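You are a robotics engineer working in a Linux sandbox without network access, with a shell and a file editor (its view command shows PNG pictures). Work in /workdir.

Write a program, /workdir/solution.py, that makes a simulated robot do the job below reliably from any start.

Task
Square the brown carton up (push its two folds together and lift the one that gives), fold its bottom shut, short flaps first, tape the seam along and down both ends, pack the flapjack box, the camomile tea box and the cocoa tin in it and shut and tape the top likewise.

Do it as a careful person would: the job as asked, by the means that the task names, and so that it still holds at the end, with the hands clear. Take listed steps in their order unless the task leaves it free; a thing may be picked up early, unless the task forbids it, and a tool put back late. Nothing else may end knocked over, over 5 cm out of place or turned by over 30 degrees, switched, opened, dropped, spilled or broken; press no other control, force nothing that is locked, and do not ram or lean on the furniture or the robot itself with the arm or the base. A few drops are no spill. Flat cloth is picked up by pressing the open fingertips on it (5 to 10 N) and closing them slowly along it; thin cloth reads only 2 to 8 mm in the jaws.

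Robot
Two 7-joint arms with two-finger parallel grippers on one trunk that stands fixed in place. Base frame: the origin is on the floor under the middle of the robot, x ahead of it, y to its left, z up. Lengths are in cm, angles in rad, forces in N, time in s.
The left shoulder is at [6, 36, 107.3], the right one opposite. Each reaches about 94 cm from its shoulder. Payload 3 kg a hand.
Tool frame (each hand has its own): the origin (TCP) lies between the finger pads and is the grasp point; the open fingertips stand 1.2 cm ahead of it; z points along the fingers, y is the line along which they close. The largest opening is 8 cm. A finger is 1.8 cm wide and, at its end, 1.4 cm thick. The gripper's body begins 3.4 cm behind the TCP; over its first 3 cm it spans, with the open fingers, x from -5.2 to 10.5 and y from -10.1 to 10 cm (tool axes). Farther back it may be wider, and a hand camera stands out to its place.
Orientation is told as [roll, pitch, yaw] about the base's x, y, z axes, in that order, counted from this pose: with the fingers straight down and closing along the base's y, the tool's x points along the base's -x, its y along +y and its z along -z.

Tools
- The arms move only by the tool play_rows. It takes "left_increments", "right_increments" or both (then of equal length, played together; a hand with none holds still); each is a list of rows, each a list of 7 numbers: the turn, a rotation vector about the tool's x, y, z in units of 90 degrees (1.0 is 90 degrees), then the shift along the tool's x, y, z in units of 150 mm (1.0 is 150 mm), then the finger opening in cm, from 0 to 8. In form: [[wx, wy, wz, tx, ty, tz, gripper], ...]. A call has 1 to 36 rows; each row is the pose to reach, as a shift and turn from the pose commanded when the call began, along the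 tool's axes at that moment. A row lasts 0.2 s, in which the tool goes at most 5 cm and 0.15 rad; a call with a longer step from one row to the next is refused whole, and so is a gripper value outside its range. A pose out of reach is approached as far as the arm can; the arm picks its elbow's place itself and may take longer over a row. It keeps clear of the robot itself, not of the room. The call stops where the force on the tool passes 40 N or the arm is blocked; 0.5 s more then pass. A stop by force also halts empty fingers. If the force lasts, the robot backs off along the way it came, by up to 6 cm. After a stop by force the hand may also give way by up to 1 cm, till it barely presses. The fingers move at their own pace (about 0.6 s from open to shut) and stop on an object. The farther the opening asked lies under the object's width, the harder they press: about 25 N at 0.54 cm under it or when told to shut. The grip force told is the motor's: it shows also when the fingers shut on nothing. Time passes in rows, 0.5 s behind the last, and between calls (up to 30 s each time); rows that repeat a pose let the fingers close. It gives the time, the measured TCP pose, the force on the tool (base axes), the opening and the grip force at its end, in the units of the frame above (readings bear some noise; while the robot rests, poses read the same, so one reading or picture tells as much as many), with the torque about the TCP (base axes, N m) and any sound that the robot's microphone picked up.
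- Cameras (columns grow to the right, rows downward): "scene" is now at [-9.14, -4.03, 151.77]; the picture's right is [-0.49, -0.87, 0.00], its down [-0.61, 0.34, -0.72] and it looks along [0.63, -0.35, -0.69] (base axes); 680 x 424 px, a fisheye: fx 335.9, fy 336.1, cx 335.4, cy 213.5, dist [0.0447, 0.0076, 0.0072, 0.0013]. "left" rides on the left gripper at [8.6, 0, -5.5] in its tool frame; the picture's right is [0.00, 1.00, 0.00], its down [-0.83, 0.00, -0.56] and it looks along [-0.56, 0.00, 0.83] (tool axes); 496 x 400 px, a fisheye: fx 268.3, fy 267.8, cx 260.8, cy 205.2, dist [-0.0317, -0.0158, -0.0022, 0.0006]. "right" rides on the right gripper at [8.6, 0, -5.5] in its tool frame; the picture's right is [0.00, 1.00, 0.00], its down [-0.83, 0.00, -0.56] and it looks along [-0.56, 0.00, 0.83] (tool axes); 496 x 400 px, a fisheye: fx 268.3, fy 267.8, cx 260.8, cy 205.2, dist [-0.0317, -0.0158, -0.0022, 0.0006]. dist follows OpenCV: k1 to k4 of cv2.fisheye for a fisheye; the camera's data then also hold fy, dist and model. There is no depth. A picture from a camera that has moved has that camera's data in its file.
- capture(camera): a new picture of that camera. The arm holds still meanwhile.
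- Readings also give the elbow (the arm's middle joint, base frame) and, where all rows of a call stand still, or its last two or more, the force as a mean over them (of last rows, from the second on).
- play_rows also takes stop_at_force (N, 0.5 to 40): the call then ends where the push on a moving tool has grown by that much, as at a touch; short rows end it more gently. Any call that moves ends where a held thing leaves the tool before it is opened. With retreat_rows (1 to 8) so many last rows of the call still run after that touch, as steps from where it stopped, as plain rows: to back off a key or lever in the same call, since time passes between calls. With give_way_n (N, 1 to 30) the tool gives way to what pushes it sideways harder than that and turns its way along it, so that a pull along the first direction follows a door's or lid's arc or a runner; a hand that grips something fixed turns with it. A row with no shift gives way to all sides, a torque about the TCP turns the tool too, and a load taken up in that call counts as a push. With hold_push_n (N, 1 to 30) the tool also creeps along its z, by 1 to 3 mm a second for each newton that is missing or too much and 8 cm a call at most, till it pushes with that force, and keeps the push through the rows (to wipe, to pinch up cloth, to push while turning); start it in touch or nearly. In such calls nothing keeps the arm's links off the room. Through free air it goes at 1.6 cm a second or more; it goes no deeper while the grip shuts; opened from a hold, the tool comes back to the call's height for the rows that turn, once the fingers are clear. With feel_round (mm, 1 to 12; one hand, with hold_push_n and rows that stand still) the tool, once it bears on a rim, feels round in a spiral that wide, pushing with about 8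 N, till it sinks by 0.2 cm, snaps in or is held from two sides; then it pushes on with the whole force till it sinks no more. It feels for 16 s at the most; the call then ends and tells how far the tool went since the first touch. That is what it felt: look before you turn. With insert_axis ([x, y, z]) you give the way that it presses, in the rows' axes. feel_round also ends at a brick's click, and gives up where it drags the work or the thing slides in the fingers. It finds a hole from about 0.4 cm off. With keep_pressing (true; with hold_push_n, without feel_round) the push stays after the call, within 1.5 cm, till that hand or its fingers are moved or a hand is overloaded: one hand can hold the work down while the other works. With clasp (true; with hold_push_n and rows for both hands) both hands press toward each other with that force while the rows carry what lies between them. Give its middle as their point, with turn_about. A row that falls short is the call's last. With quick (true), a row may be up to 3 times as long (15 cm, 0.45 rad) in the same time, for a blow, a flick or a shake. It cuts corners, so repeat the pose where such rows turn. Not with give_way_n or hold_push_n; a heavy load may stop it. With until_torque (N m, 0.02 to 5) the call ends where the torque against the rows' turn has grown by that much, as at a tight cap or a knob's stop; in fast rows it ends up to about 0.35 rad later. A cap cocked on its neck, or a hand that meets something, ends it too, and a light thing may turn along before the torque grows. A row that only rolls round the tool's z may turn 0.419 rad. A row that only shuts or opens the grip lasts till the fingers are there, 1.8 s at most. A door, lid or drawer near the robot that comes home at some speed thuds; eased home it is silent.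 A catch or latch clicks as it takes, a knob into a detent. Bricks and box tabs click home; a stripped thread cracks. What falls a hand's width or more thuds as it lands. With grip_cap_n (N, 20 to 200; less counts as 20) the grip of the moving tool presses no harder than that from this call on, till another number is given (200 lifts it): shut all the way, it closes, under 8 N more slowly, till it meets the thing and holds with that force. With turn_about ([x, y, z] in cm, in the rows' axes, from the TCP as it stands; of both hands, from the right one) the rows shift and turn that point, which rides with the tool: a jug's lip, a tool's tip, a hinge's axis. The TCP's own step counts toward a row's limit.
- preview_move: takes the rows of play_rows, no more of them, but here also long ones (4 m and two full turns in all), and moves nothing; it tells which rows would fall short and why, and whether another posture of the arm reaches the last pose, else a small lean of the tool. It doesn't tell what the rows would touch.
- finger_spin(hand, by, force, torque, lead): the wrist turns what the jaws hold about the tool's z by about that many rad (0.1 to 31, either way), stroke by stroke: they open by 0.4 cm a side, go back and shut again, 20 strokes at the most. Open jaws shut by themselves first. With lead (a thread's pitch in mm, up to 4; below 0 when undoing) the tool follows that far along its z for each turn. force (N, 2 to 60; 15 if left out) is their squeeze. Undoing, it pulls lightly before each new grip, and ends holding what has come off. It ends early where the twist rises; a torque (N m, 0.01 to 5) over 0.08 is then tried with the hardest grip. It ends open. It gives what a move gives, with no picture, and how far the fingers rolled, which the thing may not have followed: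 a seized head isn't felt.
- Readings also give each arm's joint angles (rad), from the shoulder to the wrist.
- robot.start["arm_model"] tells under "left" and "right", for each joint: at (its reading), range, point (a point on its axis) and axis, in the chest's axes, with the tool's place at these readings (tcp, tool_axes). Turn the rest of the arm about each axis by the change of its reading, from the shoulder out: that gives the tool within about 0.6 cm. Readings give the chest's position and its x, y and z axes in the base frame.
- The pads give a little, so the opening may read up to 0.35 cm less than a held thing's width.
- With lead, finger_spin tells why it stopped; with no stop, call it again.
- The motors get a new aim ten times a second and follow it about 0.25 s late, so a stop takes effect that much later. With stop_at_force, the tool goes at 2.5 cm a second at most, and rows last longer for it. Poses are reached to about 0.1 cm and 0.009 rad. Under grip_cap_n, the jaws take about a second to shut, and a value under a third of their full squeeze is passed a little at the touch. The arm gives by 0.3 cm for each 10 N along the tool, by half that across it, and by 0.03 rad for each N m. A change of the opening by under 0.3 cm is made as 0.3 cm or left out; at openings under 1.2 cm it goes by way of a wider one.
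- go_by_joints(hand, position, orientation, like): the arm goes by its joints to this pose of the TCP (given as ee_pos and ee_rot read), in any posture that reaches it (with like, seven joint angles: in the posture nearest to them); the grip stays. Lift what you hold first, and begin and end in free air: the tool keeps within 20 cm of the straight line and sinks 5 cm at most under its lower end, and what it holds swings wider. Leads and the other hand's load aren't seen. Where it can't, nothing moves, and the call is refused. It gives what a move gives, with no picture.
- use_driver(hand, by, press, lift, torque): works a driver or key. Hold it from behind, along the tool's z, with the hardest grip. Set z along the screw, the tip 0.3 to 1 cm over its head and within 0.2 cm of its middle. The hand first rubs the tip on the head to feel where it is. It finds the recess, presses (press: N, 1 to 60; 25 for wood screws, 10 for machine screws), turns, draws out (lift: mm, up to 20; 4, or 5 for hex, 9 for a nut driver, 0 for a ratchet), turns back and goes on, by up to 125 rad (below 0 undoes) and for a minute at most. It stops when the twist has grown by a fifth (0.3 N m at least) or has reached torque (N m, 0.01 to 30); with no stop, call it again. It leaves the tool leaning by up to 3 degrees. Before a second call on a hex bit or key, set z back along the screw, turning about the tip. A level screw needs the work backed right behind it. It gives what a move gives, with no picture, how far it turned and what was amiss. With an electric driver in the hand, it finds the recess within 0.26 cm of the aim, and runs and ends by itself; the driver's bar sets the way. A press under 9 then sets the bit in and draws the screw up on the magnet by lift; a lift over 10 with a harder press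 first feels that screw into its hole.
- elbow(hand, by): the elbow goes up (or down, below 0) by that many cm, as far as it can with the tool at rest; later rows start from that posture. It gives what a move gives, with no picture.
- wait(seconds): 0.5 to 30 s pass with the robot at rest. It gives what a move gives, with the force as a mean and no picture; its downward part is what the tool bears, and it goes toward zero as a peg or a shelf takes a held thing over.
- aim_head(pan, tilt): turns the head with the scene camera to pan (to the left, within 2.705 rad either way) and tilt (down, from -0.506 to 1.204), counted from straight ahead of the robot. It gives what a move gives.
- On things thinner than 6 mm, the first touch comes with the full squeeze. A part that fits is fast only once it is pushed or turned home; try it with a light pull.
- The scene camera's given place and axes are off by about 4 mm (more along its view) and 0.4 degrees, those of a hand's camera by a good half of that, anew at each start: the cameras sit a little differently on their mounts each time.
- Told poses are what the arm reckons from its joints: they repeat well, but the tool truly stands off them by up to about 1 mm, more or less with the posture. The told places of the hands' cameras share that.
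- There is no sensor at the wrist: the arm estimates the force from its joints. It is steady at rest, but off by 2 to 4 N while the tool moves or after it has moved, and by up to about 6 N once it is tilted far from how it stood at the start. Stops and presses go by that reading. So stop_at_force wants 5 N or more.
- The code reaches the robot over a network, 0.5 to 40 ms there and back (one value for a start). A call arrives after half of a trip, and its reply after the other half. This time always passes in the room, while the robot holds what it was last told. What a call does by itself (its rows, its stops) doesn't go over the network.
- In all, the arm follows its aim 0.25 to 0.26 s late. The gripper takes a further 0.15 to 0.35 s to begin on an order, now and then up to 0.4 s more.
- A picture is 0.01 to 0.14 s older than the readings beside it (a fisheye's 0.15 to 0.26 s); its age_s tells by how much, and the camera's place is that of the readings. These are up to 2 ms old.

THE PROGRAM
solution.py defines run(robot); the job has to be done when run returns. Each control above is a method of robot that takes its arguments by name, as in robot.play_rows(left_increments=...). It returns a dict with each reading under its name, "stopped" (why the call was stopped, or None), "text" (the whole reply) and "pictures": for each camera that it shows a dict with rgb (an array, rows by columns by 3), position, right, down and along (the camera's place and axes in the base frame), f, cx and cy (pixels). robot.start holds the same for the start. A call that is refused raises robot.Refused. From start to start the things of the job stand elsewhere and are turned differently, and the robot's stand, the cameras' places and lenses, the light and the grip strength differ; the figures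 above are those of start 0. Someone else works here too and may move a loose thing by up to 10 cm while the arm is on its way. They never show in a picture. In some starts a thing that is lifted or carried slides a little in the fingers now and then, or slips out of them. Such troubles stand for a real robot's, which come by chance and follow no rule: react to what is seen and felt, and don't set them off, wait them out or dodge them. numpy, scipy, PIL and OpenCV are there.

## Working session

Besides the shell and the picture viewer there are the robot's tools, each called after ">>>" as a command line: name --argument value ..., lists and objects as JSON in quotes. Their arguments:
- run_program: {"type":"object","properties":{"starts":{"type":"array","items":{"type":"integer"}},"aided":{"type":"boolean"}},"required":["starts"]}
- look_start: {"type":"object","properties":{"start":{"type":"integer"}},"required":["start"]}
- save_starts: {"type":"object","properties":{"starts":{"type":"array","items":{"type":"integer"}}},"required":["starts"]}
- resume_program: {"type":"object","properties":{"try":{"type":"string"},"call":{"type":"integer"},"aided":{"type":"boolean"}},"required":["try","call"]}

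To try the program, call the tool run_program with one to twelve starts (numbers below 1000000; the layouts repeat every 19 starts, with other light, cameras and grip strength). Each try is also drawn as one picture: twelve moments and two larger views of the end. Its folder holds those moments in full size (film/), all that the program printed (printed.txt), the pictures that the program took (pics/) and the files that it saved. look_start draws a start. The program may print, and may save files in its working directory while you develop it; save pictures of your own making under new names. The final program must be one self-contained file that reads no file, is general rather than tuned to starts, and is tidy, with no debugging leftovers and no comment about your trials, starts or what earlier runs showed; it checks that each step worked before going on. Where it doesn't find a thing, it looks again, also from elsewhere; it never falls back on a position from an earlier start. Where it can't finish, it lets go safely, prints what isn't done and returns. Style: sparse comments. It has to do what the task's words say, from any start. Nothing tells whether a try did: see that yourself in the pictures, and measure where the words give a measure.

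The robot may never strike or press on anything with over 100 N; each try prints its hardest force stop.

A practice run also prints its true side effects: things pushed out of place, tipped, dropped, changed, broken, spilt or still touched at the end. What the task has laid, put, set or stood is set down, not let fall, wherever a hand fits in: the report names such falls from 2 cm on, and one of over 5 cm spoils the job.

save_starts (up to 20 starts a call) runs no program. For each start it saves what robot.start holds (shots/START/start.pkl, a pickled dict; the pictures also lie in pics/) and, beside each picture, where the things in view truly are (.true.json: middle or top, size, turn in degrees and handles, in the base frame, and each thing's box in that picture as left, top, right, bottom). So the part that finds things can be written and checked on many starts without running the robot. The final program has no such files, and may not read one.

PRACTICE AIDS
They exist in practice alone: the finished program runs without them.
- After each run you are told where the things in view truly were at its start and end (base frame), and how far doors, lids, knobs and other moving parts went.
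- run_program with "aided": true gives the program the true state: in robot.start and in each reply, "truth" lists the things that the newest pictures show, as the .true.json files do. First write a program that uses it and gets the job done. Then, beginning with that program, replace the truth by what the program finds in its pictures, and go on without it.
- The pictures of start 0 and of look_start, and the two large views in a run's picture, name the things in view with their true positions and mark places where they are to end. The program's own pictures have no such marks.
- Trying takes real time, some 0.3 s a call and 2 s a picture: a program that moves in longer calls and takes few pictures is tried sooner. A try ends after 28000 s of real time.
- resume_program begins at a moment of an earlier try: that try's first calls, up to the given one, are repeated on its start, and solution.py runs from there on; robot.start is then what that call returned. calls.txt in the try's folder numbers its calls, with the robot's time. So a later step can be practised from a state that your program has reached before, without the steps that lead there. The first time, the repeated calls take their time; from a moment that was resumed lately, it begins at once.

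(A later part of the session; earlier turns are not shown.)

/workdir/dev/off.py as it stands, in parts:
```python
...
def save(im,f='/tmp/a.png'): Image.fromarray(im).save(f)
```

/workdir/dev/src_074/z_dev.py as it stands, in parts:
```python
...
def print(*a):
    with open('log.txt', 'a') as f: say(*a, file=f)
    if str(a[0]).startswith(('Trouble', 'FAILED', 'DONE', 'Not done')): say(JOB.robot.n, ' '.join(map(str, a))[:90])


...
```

```bash
cd /workdir
for s in 50 52 53; do echo == $s; cat runs/074_start$s/printed.txt; done; ls runs/074_start53/pics | tail -30; python -c "
from PIL import Image
print(Image.open('runs/074_start50/film.png').size)"
```

```text
== 50
Trouble: something is in the way of the left hand
Trouble: the roller missed the carton
The carton is packed and taped.
== 52
Trouble: something is in the way of the left hand
Trouble: a thing slipped out of the left hand
Trouble: a thing slipped out of the right hand
Trouble: stopped in row 10 (right hand): the arm was blocked (forearm on something outside); the commanded pose is now the measured one
Trouble: stopped in row 15 (right hand): the arm was blocked (forearm on something outside); the commanded pose is now the measured one
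Trouble: stopped in row 10 (right hand): the arm was blocked (forearm on something outside); the commanded pose is now the measured one
The carton is packed and taped.
== 53
Trouble: the tape does not hold
The carton is packed and taped.
539_right.json
539_right.png
542_right.json
542_right.png
545_left.json
545_left.png
551_right.json
551_right.png
556_right.json
556_right.png
605_left.json
605_left.png
606_right.json
606_right.png
609_right.json
609_right.png
612_left.json
612_left.png
617_right.json
617_right.png
622_right.json
622_right.png
673_left.json
673_left.png
674_right.json
674_right.png
680_right.json
680_right.png
691_right.json
691_right.png
(1280, 1000)
```

View /workdir/runs/074_start53/film.png

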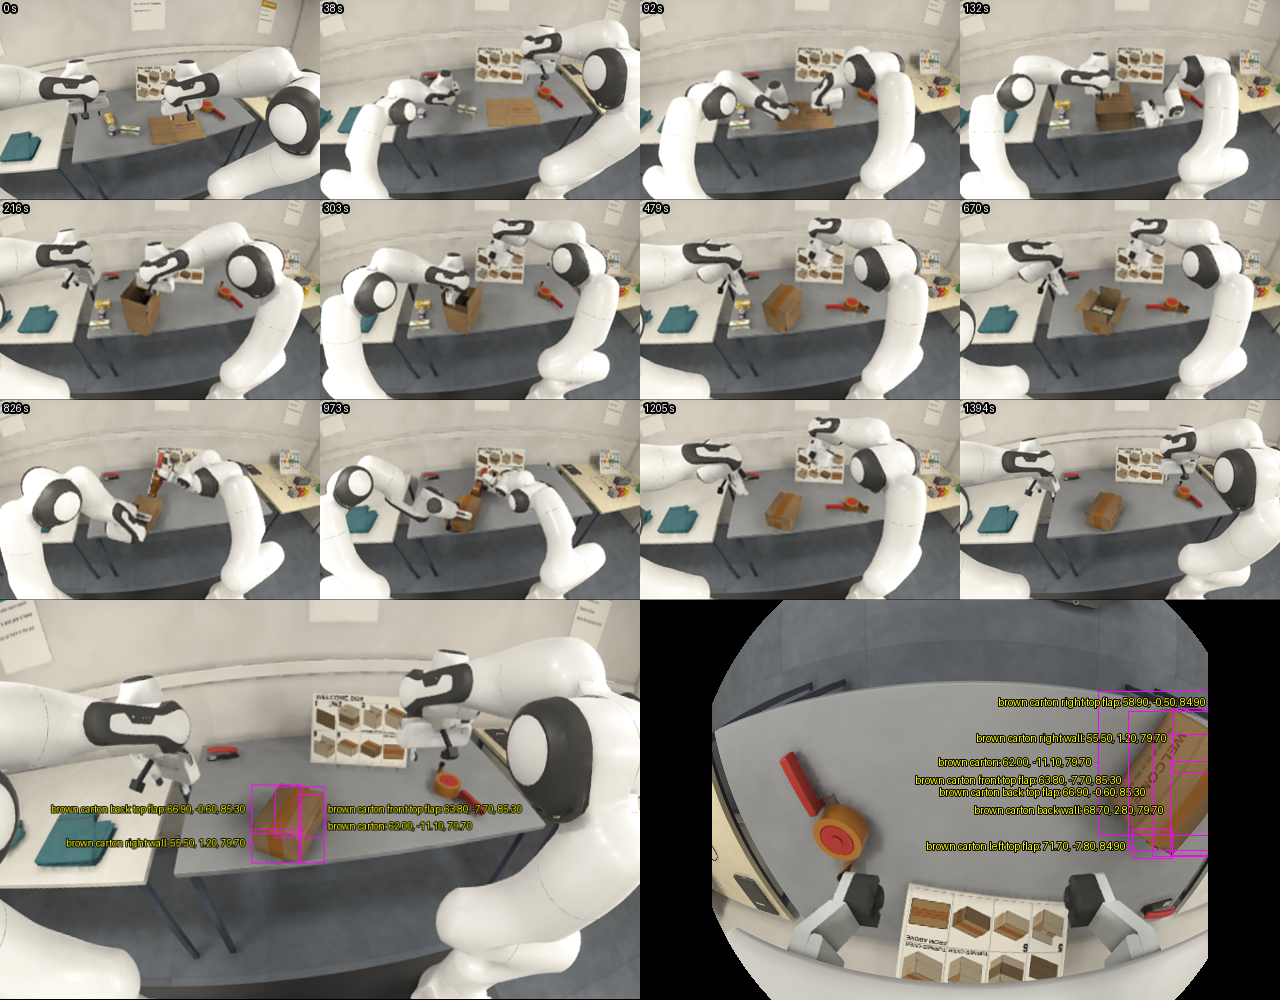

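```bash
cd /workdir && python -c "
from PIL import Image, ImageDraw
import glob
S=[50,51,52,53,54,55,56,58,60,61,62,64]
im=Image.open(sorted(glob.glob('runs/074_start50/film/*.png'))[-1]); print(im.size)
W=Image.new('RGB',(4*400,3*360))
for i,s in enumerate(S):
    f=sorted(glob.glob(f'runs/074_start{s}/film/*.png'))[-1]
    im=Image.open(f).convert('RGB')
    c=im.crop((220,150,420,330)).resize((400,360),Image.LANCZOS)
    ImageDraw.Draw(c).text((4,4),str(s),fill=(255,0,0))
    W.paste(c,((i%4)*400,(i//4)*360))
W.save('/tmp/a.png')"
```

```text
(640, 400)
```

View /tmp/a.png

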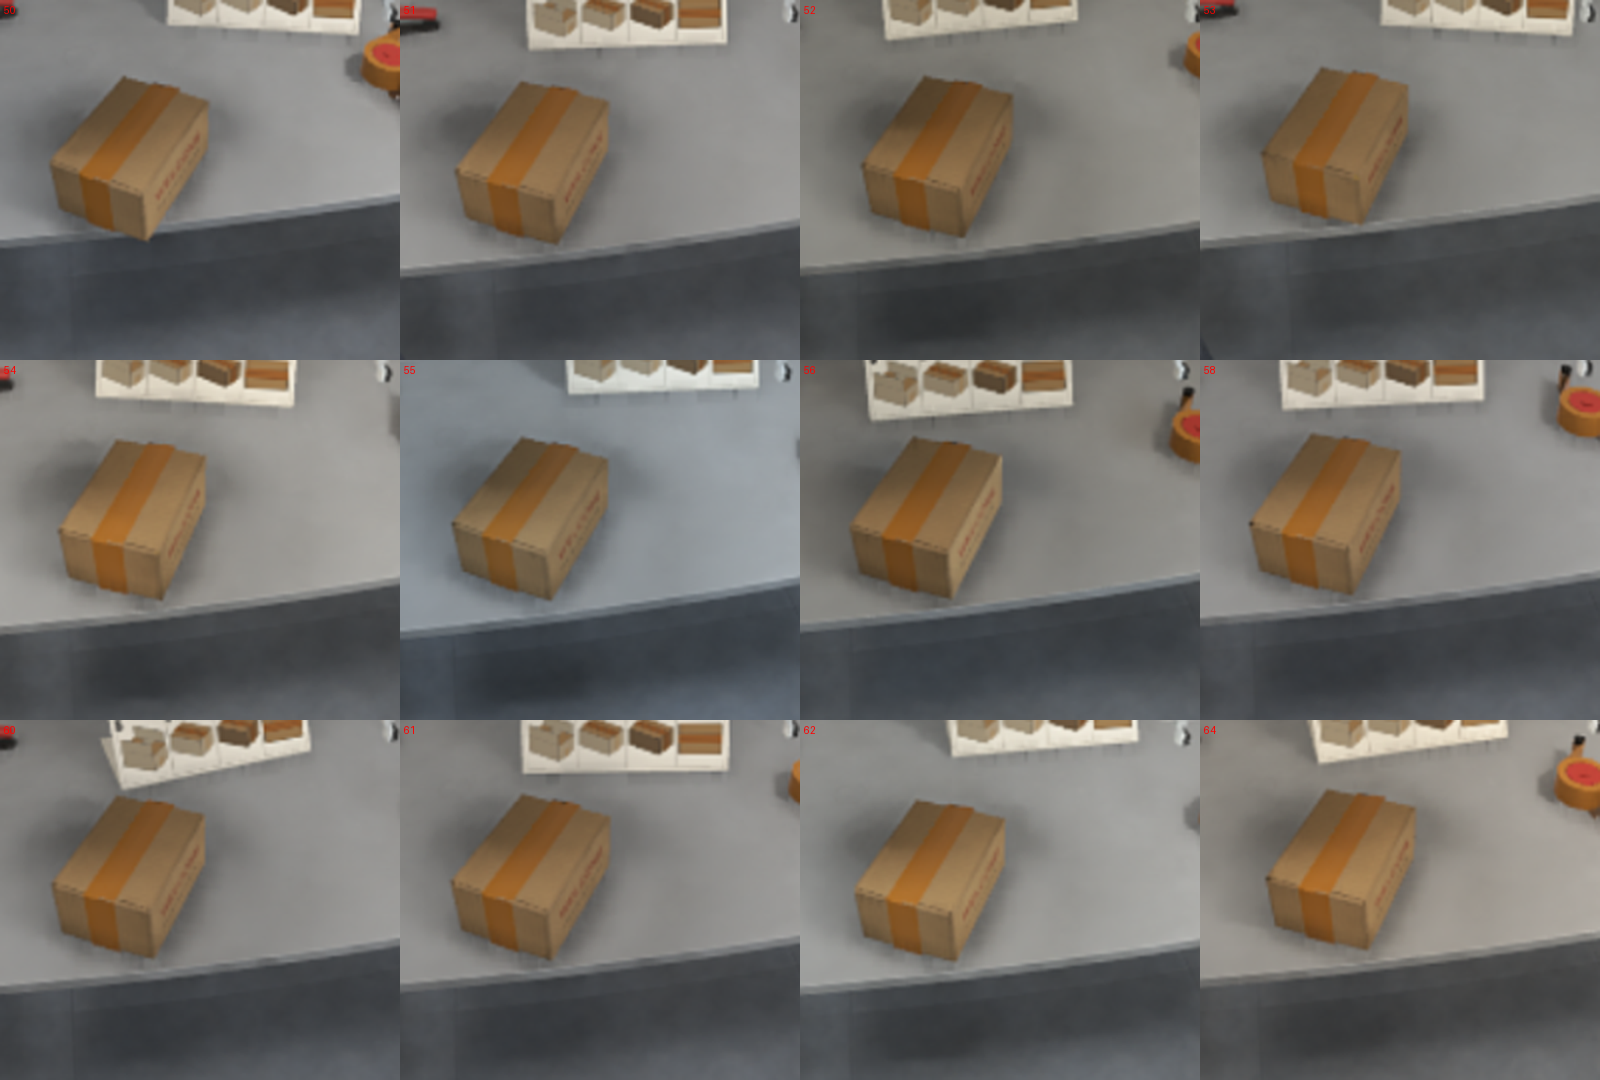

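```bash
cd /workdir && sed -n 1,420p solution.py
```

```text
"""Square up a flat carton, seal its bottom, pack three things and seal its top."""
from contextlib import suppress
from dataclasses import dataclass, field, replace

import cv2
import numpy as np
from scipy.spatial.transform import Rotation

# Lengths are in cm and angles in degrees.
X, Y, Z = np.eye(3)
HANDS = ('left', 'right')
OTHER = {'left': 'right', 'right': 'left'}
TABLE = 74.0
STRAIGHT_DOWN = np.diag([-1.0, 1.0, -1.0])
SHOULDER = {'left': np.array([6, 36, 107.3]), 'right': np.array([6, -36, 107.3])}
MIDDLE_YAW = {'left': -55, 'right': 45}


class Trouble(Exception):
    """A step did not go as planned."""


def require(condition, complaint):
    if not condition:
        raise Trouble(complaint)


def V(*values):
    return np.array(values, float)


def unit(v):
    return v / np.linalg.norm(v)


def cs(angle):
    return np.cos(np.radians(angle)), np.sin(np.radians(angle))


def toward(angle):
    return V(*cs(angle), 0)


def heading(v):
    return np.degrees(np.arctan2(v[1], v[0]))


def wrap(angle, middle=0, period=360):
    return (angle - middle + period / 2) % period + middle - period / 2


def at_height(p, z):
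    return V(p[0], p[1], z)


def apart(p, q):
    return np.hypot(p[0] - q[0], p[1] - q[1])


def rot(axis, angle):
    return Rotation.from_rotvec(unit(axis) * np.radians(angle)).as_matrix()


def turn_between(Ra, Rb):
    return Rotation.from_matrix(Ra.T @ Rb).as_rotvec()


def blend(Ra, Rb, share):
    return Ra @ Rotation.from_rotvec(turn_between(Ra, Rb) * share).as_matrix()


def frame(z, x):
    z = unit(z)
    x = unit(x - z * (x @ z))
    return np.column_stack([x, np.cross(z, x), z])


def down(yaw, pitch=0):
    """Fingers down; yaw 0 has the camera toward the robot, and pitch raises the camera."""
    return rot(Z, yaw) @ STRAIGHT_DOWN @ rot(Y, pitch)


def leaning(side, tilt, camera_below=True):
    """Fingers down, with the wrist leaning toward a side."""
    return down(heading(side) + 180, -tilt) if camera_below else down(heading(side), tilt)


def yaw_of(R):
    q = Rotation.from_matrix(R @ STRAIGHT_DOWN).as_quat()
    return 2 * np.degrees(np.arctan2(q[2], q[3]))


@dataclass
class Pose:
    p: np.ndarray
    R: np.ndarray
    gap: float = None

    def __add__(self, shift):
        return Pose(self.p + shift, self.R, self.gap)

    def __sub__(self, shift):
        return self + -shift

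    def at(self, z):
        return Pose(at_height(self.p, z), self.R, self.gap)

    def opened(self, gap):
        return Pose(self.p, self.R, gap)


def tip_at(point, R, edge=0.0, gap=0.0):
    """The pose that puts the fingertips, or their edge at tool x = edge, on a point."""
    return Pose(point - R @ V(edge, 0, 1.2), R, gap)


def spare_reach(hand, pose):
    wrist = pose.p - 21 * pose.R[:, 2] - SHOULDER[hand]
    along = wrist @ pose.R[:, 2]
    return 71 - np.hypot(along, np.linalg.norm(wrist - along * pose.R[:, 2]) - 8.8)


def within_reach(hand, pose):
    return pose + unit(at_height(SHOULDER[hand] - pose.p, 0)) * max(0, 4 - spare_reach(hand, pose))


class Arms:
    """Turns poses in the base frame into rows, and keeps track of what each hand was told."""

    def __init__(self, robot):
        self.robot, self.reply, self.settled = robot, robot.start, None
        self.aim = {h: self.measured(h).opened(8.0) for h in HANDS}
        self.held = dict.fromkeys(HANDS, 0.0)

    def measured(self, hand):
        R = Rotation.from_euler('xyz', self.reply[hand + '_ee_rot']).as_matrix()
        return Pose(V(*self.reply[hand + '_ee_pos']), R @ STRAIGHT_DOWN)

    def force(self, hand):
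        return V(*self.reply[hand + '_contact_force'])

    def width(self, hand):
        return self.reply[hand + '_width']

    def joints(self, hand):
        return V(*self.reply[hand + '_joint angles'])

    def heard(self, sound):
        return any(sound in line for line in self.reply['text'].split('\n') if 'heard' in line)

    def sync(self, *hands):
        for h in hands:
            self.aim[h] = self.measured(h).opened(self.aim[h].gap)

    def row(self, hand, pose):
        aim = self.aim[hand]
        turn = turn_between(aim.R, pose.R) / (np.pi / 2)
        return [float(v) for v in (*turn, *(aim.R.T @ (pose.p - aim.p) / 15), pose.gap)]

    def path(self, hand, ways, step, turn):
        last, poses = self.aim[hand], []
        for way in ways:
            gap = last.gap if way.gap is None else way.gap
            count = int(np.ceil(max(0.1, np.linalg.norm(way.p - last.p) / step,
                                    np.linalg.norm(turn_between(last.R, way.R)) / turn)))
            poses += [Pose(last.p + (way.p - last.p) * k / count, blend(last.R, way.R, k / count), gap)
                      for k in range(1, count + 1)]
            last = poses[-1]
        return poses

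    def play(self, ways, step=4.0, turn=0.14, **options):
        paths = {h: self.path(h, w, step, turn) for h, w in ways.items()}
        count = max(map(len, paths.values()), default=0)
        paths = {h: p + p[-1:] * (count - len(p)) for h, p in paths.items()}
        for first in range(0, count, 36):
            part = {h: p[first:first + 36] for h, p in paths.items()}
            self.reply = self.robot.play_rows(
                **{h + '_increments': [self.row(h, pose) for pose in p] for h, p in part.items()}, **options)
            self.aim.update({h: p[-1] for h, p in part.items()})
            stopped = self.reply['stopped']
            if stopped:
                self.sync(*HANDS)
            self.check_holds()
            if stopped:
                require('as much as was asked' in stopped, stopped)
                return True
            for h in part:
                if h + ' hand out of reach' in self.reply['text']:
                    self.sync(h)
                    goal, got = part[h][-1], self.aim[h]
                    require(np.linalg.norm(goal.p - got.p) < 1.5 and
                            np.linalg.norm(turn_between(goal.R, got.R)) < 0.15, f'the {h} hand fell short')
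        return False

    def check_holds(self):
        for h in HANDS:
            lost = f'({h} hand): the held thing left' in (self.reply['stopped'] or '')
            if self.held[h] and (lost or self.width(h) < self.held[h] * 0.4):
                self.held[h] = 0.0
                self.sync(h)
                raise Trouble(f'a thing slipped out of the {h} hand')

    def move(self, hand, *ways, **options):
        return self.play({hand: ways}, **options)

    def both(self, left, right, **options):
        return self.play({'left': left, 'right': right}, **options)

    def touch(self, hand, pose, force=5, step=0.2):
        """Goes on till it feels something. A stop relaxes the other hand too, so that one presses again."""
        other = self.aim[OTHER[hand]]
        touched = self.move(hand, pose, step=step, stop_at_force=force)
        if np.linalg.norm(other.p - self.aim[OTHER[hand]].p) > 0.2:
            self.move(OTHER[hand], other)
        return touched

    def approach(self, hand, pose):
        """The last stretch toward a loose thing, which may not be where it was."""
        require(not self.touch(hand, pose, 8, 0.3), f'something is in the way of the {hand} hand')

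    def unwound(self, hand, ways):
        """Adds poses so that the wrist turns the way round that its joint allows."""
        last, poses = self.aim[hand], []
        for way in ways:
            a, b = (wrap(yaw_of(R), MIDDLE_YAW[hand]) for R in (last.R, way.R))
            for share in (1 / 3, 2 / 3) if abs(a - b) > 90 else ():
                tilt = blend(rot(Z, -a) @ last.R, rot(Z, -b) @ way.R, share)
                pose = Pose(last.p + (way.p - last.p) * share, rot(Z, a + (b - a) * share) @ tilt, way.gap)
                poses.append(within_reach(hand, pose))
            poses.append(way)
            last = way
        return poses

    def travel(self, step=4.0, **ways):
        """Goes through free air."""
        self.play({h: self.unwound(h, w) for h, w in ways.items()}, step=step)
        self.sync(*ways)

    def repose(self, hand, pose, joints):
        """Goes by the joints to a pose, in the posture nearest to the given one."""
        R = pose.R @ STRAIGHT_DOWN
        yaw = np.arctan2(R[1, 0], R[0, 0])
        R = rot(Z, -np.degrees(yaw)) @ R
        angles = np.arctan2(-R[1, 2], R[1, 1]), np.arctan2(-R[2, 0], R[0, 0]), yaw
        self.reply = self.robot.go_by_joints(hand=hand, position=pose.p.tolist(),
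                                             orientation=[float(a) for a in angles], like=list(joints))
        self.sync(hand)

    def grip(self, hand, width, slack, force=200):
        self.move(hand, self.aim[hand].opened(0.0), grip_cap_n=force)
        require(abs(self.width(hand) - width) < slack, f'the {hand} hand missed its hold')
        self.held[hand] = self.width(hand)

    def release(self, hand, gap=8.0):
        self.held[hand] = 0.0
        self.move(hand, self.aim[hand].opened(min(gap, 8.0)))

    def picture(self, camera):
        if self.reply is not self.settled:
            self.reply = self.settled = self.robot.wait(seconds=0.5)
        return self.robot.capture(camera=camera)['pictures'][camera]


TIN, FLAPJACK, TEA = 'cocoa tin', 'flapjack box', 'camomile tea box'
SIZES = {TIN: (5.4, 5.4, 5.6), FLAPJACK: (13.0, 4.6, 4.2), TEA: (11.0, 5.2, 4.8)}
TOPPLED_TIN = (5.4, 5.6, 5.4)
LYING, BOTTOM_UP, UPRIGHT = 'lying', 'bottom up', 'upright'
GUN_STANCES = ((0, 0), (180, 4), (-90, 21), (90, 7), (-90, -49))
HALF_LENGTH, HALF_WIDTH, WALL, FLAP, BOARD, TAPE = 11.0, 7.5, 11.1, 7.5, 0.35, 4.8


@dataclass
class Block:
    """A thing's middle on the table, the heading of its length, and its length, width and height."""
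    place: np.ndarray
    yaw: float
    size: tuple
    name: str = ''

    @property
    def round(self):
        return self.size == SIZES[TIN]

    def distance(self, points):
        """How far points are from the thing, or from the room under it."""
        local = np.abs((points - self.place) @ rot(Z, self.yaw))
        if self.round:
            outside = np.hypot(local[..., 0], local[..., 1]) - self.size[0] / 2
        else:
            outside = np.maximum(local[..., 0] - self.size[0] / 2, local[..., 1] - self.size[1] / 2)
        return np.maximum(outside, points[..., 2] - TABLE - self.size[2])


@dataclass
class Carton:
    """Lying, place is the middle of the wall underneath; standing, the middle of the footprint."""
    stance: str
    place: np.ndarray
    yaw: float
    skew: float = 87.0
    flaps: dict = field(default_factory=dict)
    taped: bool = False

    @property
    def along(self):
        return toward(self.yaw)

    @property
    def across(self):
        return toward(self.yaw + 90)

    @property
    def rim(self):
        """The height of the upper long flaps' hinges; the short flaps' lie one board lower."""
        return TABLE + WALL + (FLAP + 0.05 if self.stance == BOTTOM_UP else 0.2)

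    @property
    def shut(self):
        """Whether both long flaps lie farther down than they would stay by themselves."""
        return min(self.long_flaps) > 64

    @property
    def long_flaps(self):
        return [self.flaps.get(side, 0) for side in HANDS]

    def outward(self, side):
        return {'far': self.along, 'near': -self.along, 'left': self.across, 'right': -self.across}[side]

    def flap_point(self, side, angle, radius, proud=BOARD):
        """A point of an upper flap that is folded in by an angle, proud of its inner face."""
        half, hinge = (HALF_WIDTH, self.rim) if side in HANDS else (HALF_LENGTH, self.rim - BOARD)
        co, si = cs(angle)
        return at_height(self.place + self.outward(side) * (half - radius * si + proud * co),
                         hinge + radius * co + proud * si)

    def blocks(self):
        height = self.rim - TABLE
        if self.shut:
            return [Block(self.place, self.yaw, (23.5, 16.5, height + 1))]
        return [Block(self.place, self.yaw, (23.5, 16.5, height + FLAP)),
                Block(self.place, self.yaw, (22.5, 30, height + 4.5))]


@dataclass
class Gun:
    """Place is under the handle just behind the roll and yaw points to the nose; tilt is about its length."""
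    place: np.ndarray
    yaw: float
    tilt: int = 0
    rise: int = 0

    @property
    def on_edge(self):
        return abs(self.tilt) == 90

    def point(self, ahead, left=0.0, height=0.0):
        return self.place + toward(self.yaw) * ahead + toward(self.yaw + 90) * left * cs(self.tilt)[0] + Z * height

    def blocks(self):
        if not self.on_edge:
            return []
        return [Block(self.point(7.6), self.yaw, (10.6, 5.2, 10.9)),
                Block(self.point(16 if self.rise > 0 else 0), self.yaw, (8, 5.2, 16 if self.rise > 0 else 21))]

    def lies_at(self, other):
        return apart(self.place, other.place) < 2.5 and abs(wrap(self.yaw - other.yaw)) < 8


FINE = ((0.35, 2, 3.0), (0.17, 1.1, 1.2), (0.12, 0.9, 0.3), (0.04, 0.25, 0.3))


def grid(*axes):
    return np.stack(np.meshgrid(*axes, indexing='ij'), -1).reshape(-1, len(axes))


def around(middle, reach, step):
    return middle + np.arange(-round(reach / step), round(reach / step) + 1) * step


def within(values, low, high, soft):
    """1 well inside a range and -1 well outside it."""
    return np.clip(np.minimum(values - low, high - values) / soft, -1, 1)


def best(fits):
    return max(fits, key=lambda fit: fit[0])


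class View:
    """A fisheye picture, with its colours taken relative to the table's grey, and its edges."""

    def __init__(self, picture, arms):
        self.picture, self.position = picture, V(*picture['position'])
        self.axes = np.column_stack([picture[k] for k in ('right', 'down', 'along')])
        rgb = cv2.GaussianBlur(picture['rgb'].astype(np.float32), (0, 0), 0.7)
        self.seen = self.uncovered(rgb, arms)
        logs = np.log(rgb + 8)
        table = grid(np.arange(54, 96), np.arange(-70, 31), [TABLE])
        greys = self.sample(logs, table)[0][self.sample(self.seen, table)[0] > 0.9]
        greys = greys[np.ptp(greys, axis=1) < 0.28]
        logs -= np.median(greys if len(greys) > 30 else logs[self.seen > 0], axis=0)
        self.light = logs[..., 1]
        self.red, self.blue = logs[..., 0] - self.light, logs[..., 2] - self.light
        dx, dy = (cv2.Sobel(np.log(rgb + 25), -1, *order, scale=1 / 8) for order in ((1, 0), (0, 1)))
        tensor = np.dstack([(dx * dx - dy * dy).sum(2), 2 * (dx * dy).sum(2), (dx * dx + dy * dy).sum(2)])
        self.edges = {}
        for blur, faint in ((0.3, 0.004), (1.2, 0.0015), (3.0, 0.0008)):
            smooth = cv2.GaussianBlur(tensor, (0, 0), blur)
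            bearing = smooth[..., :2] / (smooth[..., 2:] + faint)
            self.edges[blur] = np.dstack([bearing * self.seen[..., None], self.seen])
        self.colours = {name: layer * self.seen for name, layer in self.classify(tensor[..., 2]).items()}

    def classify(self, slope):
        red, blue, light = self.red, self.blue, self.light
        grey = within(np.hypot(red, blue), -1, 0.13, 0.05)
        busy = within(np.sqrt(cv2.GaussianBlur(slope, (0, 0), 1.5)), 0.05, 9, 0.02)
        bare = np.minimum.reduce([grey, -busy, within(light, -9, 0.3, 0.08)])
        board = np.minimum(within(red, 0.1, 0.65, 0.05), within(blue, -0.95, -0.16, 0.08))
        yellow = np.minimum(within(blue, -9, -0.3, 0.15), within(red / np.maximum(-blue, 0.1), 0.02, 0.36, 0.08))
        orange = np.minimum(within(red, 0.3, 0.6, 0.04), within(blue, -1.1, -0.42, 0.08))
```

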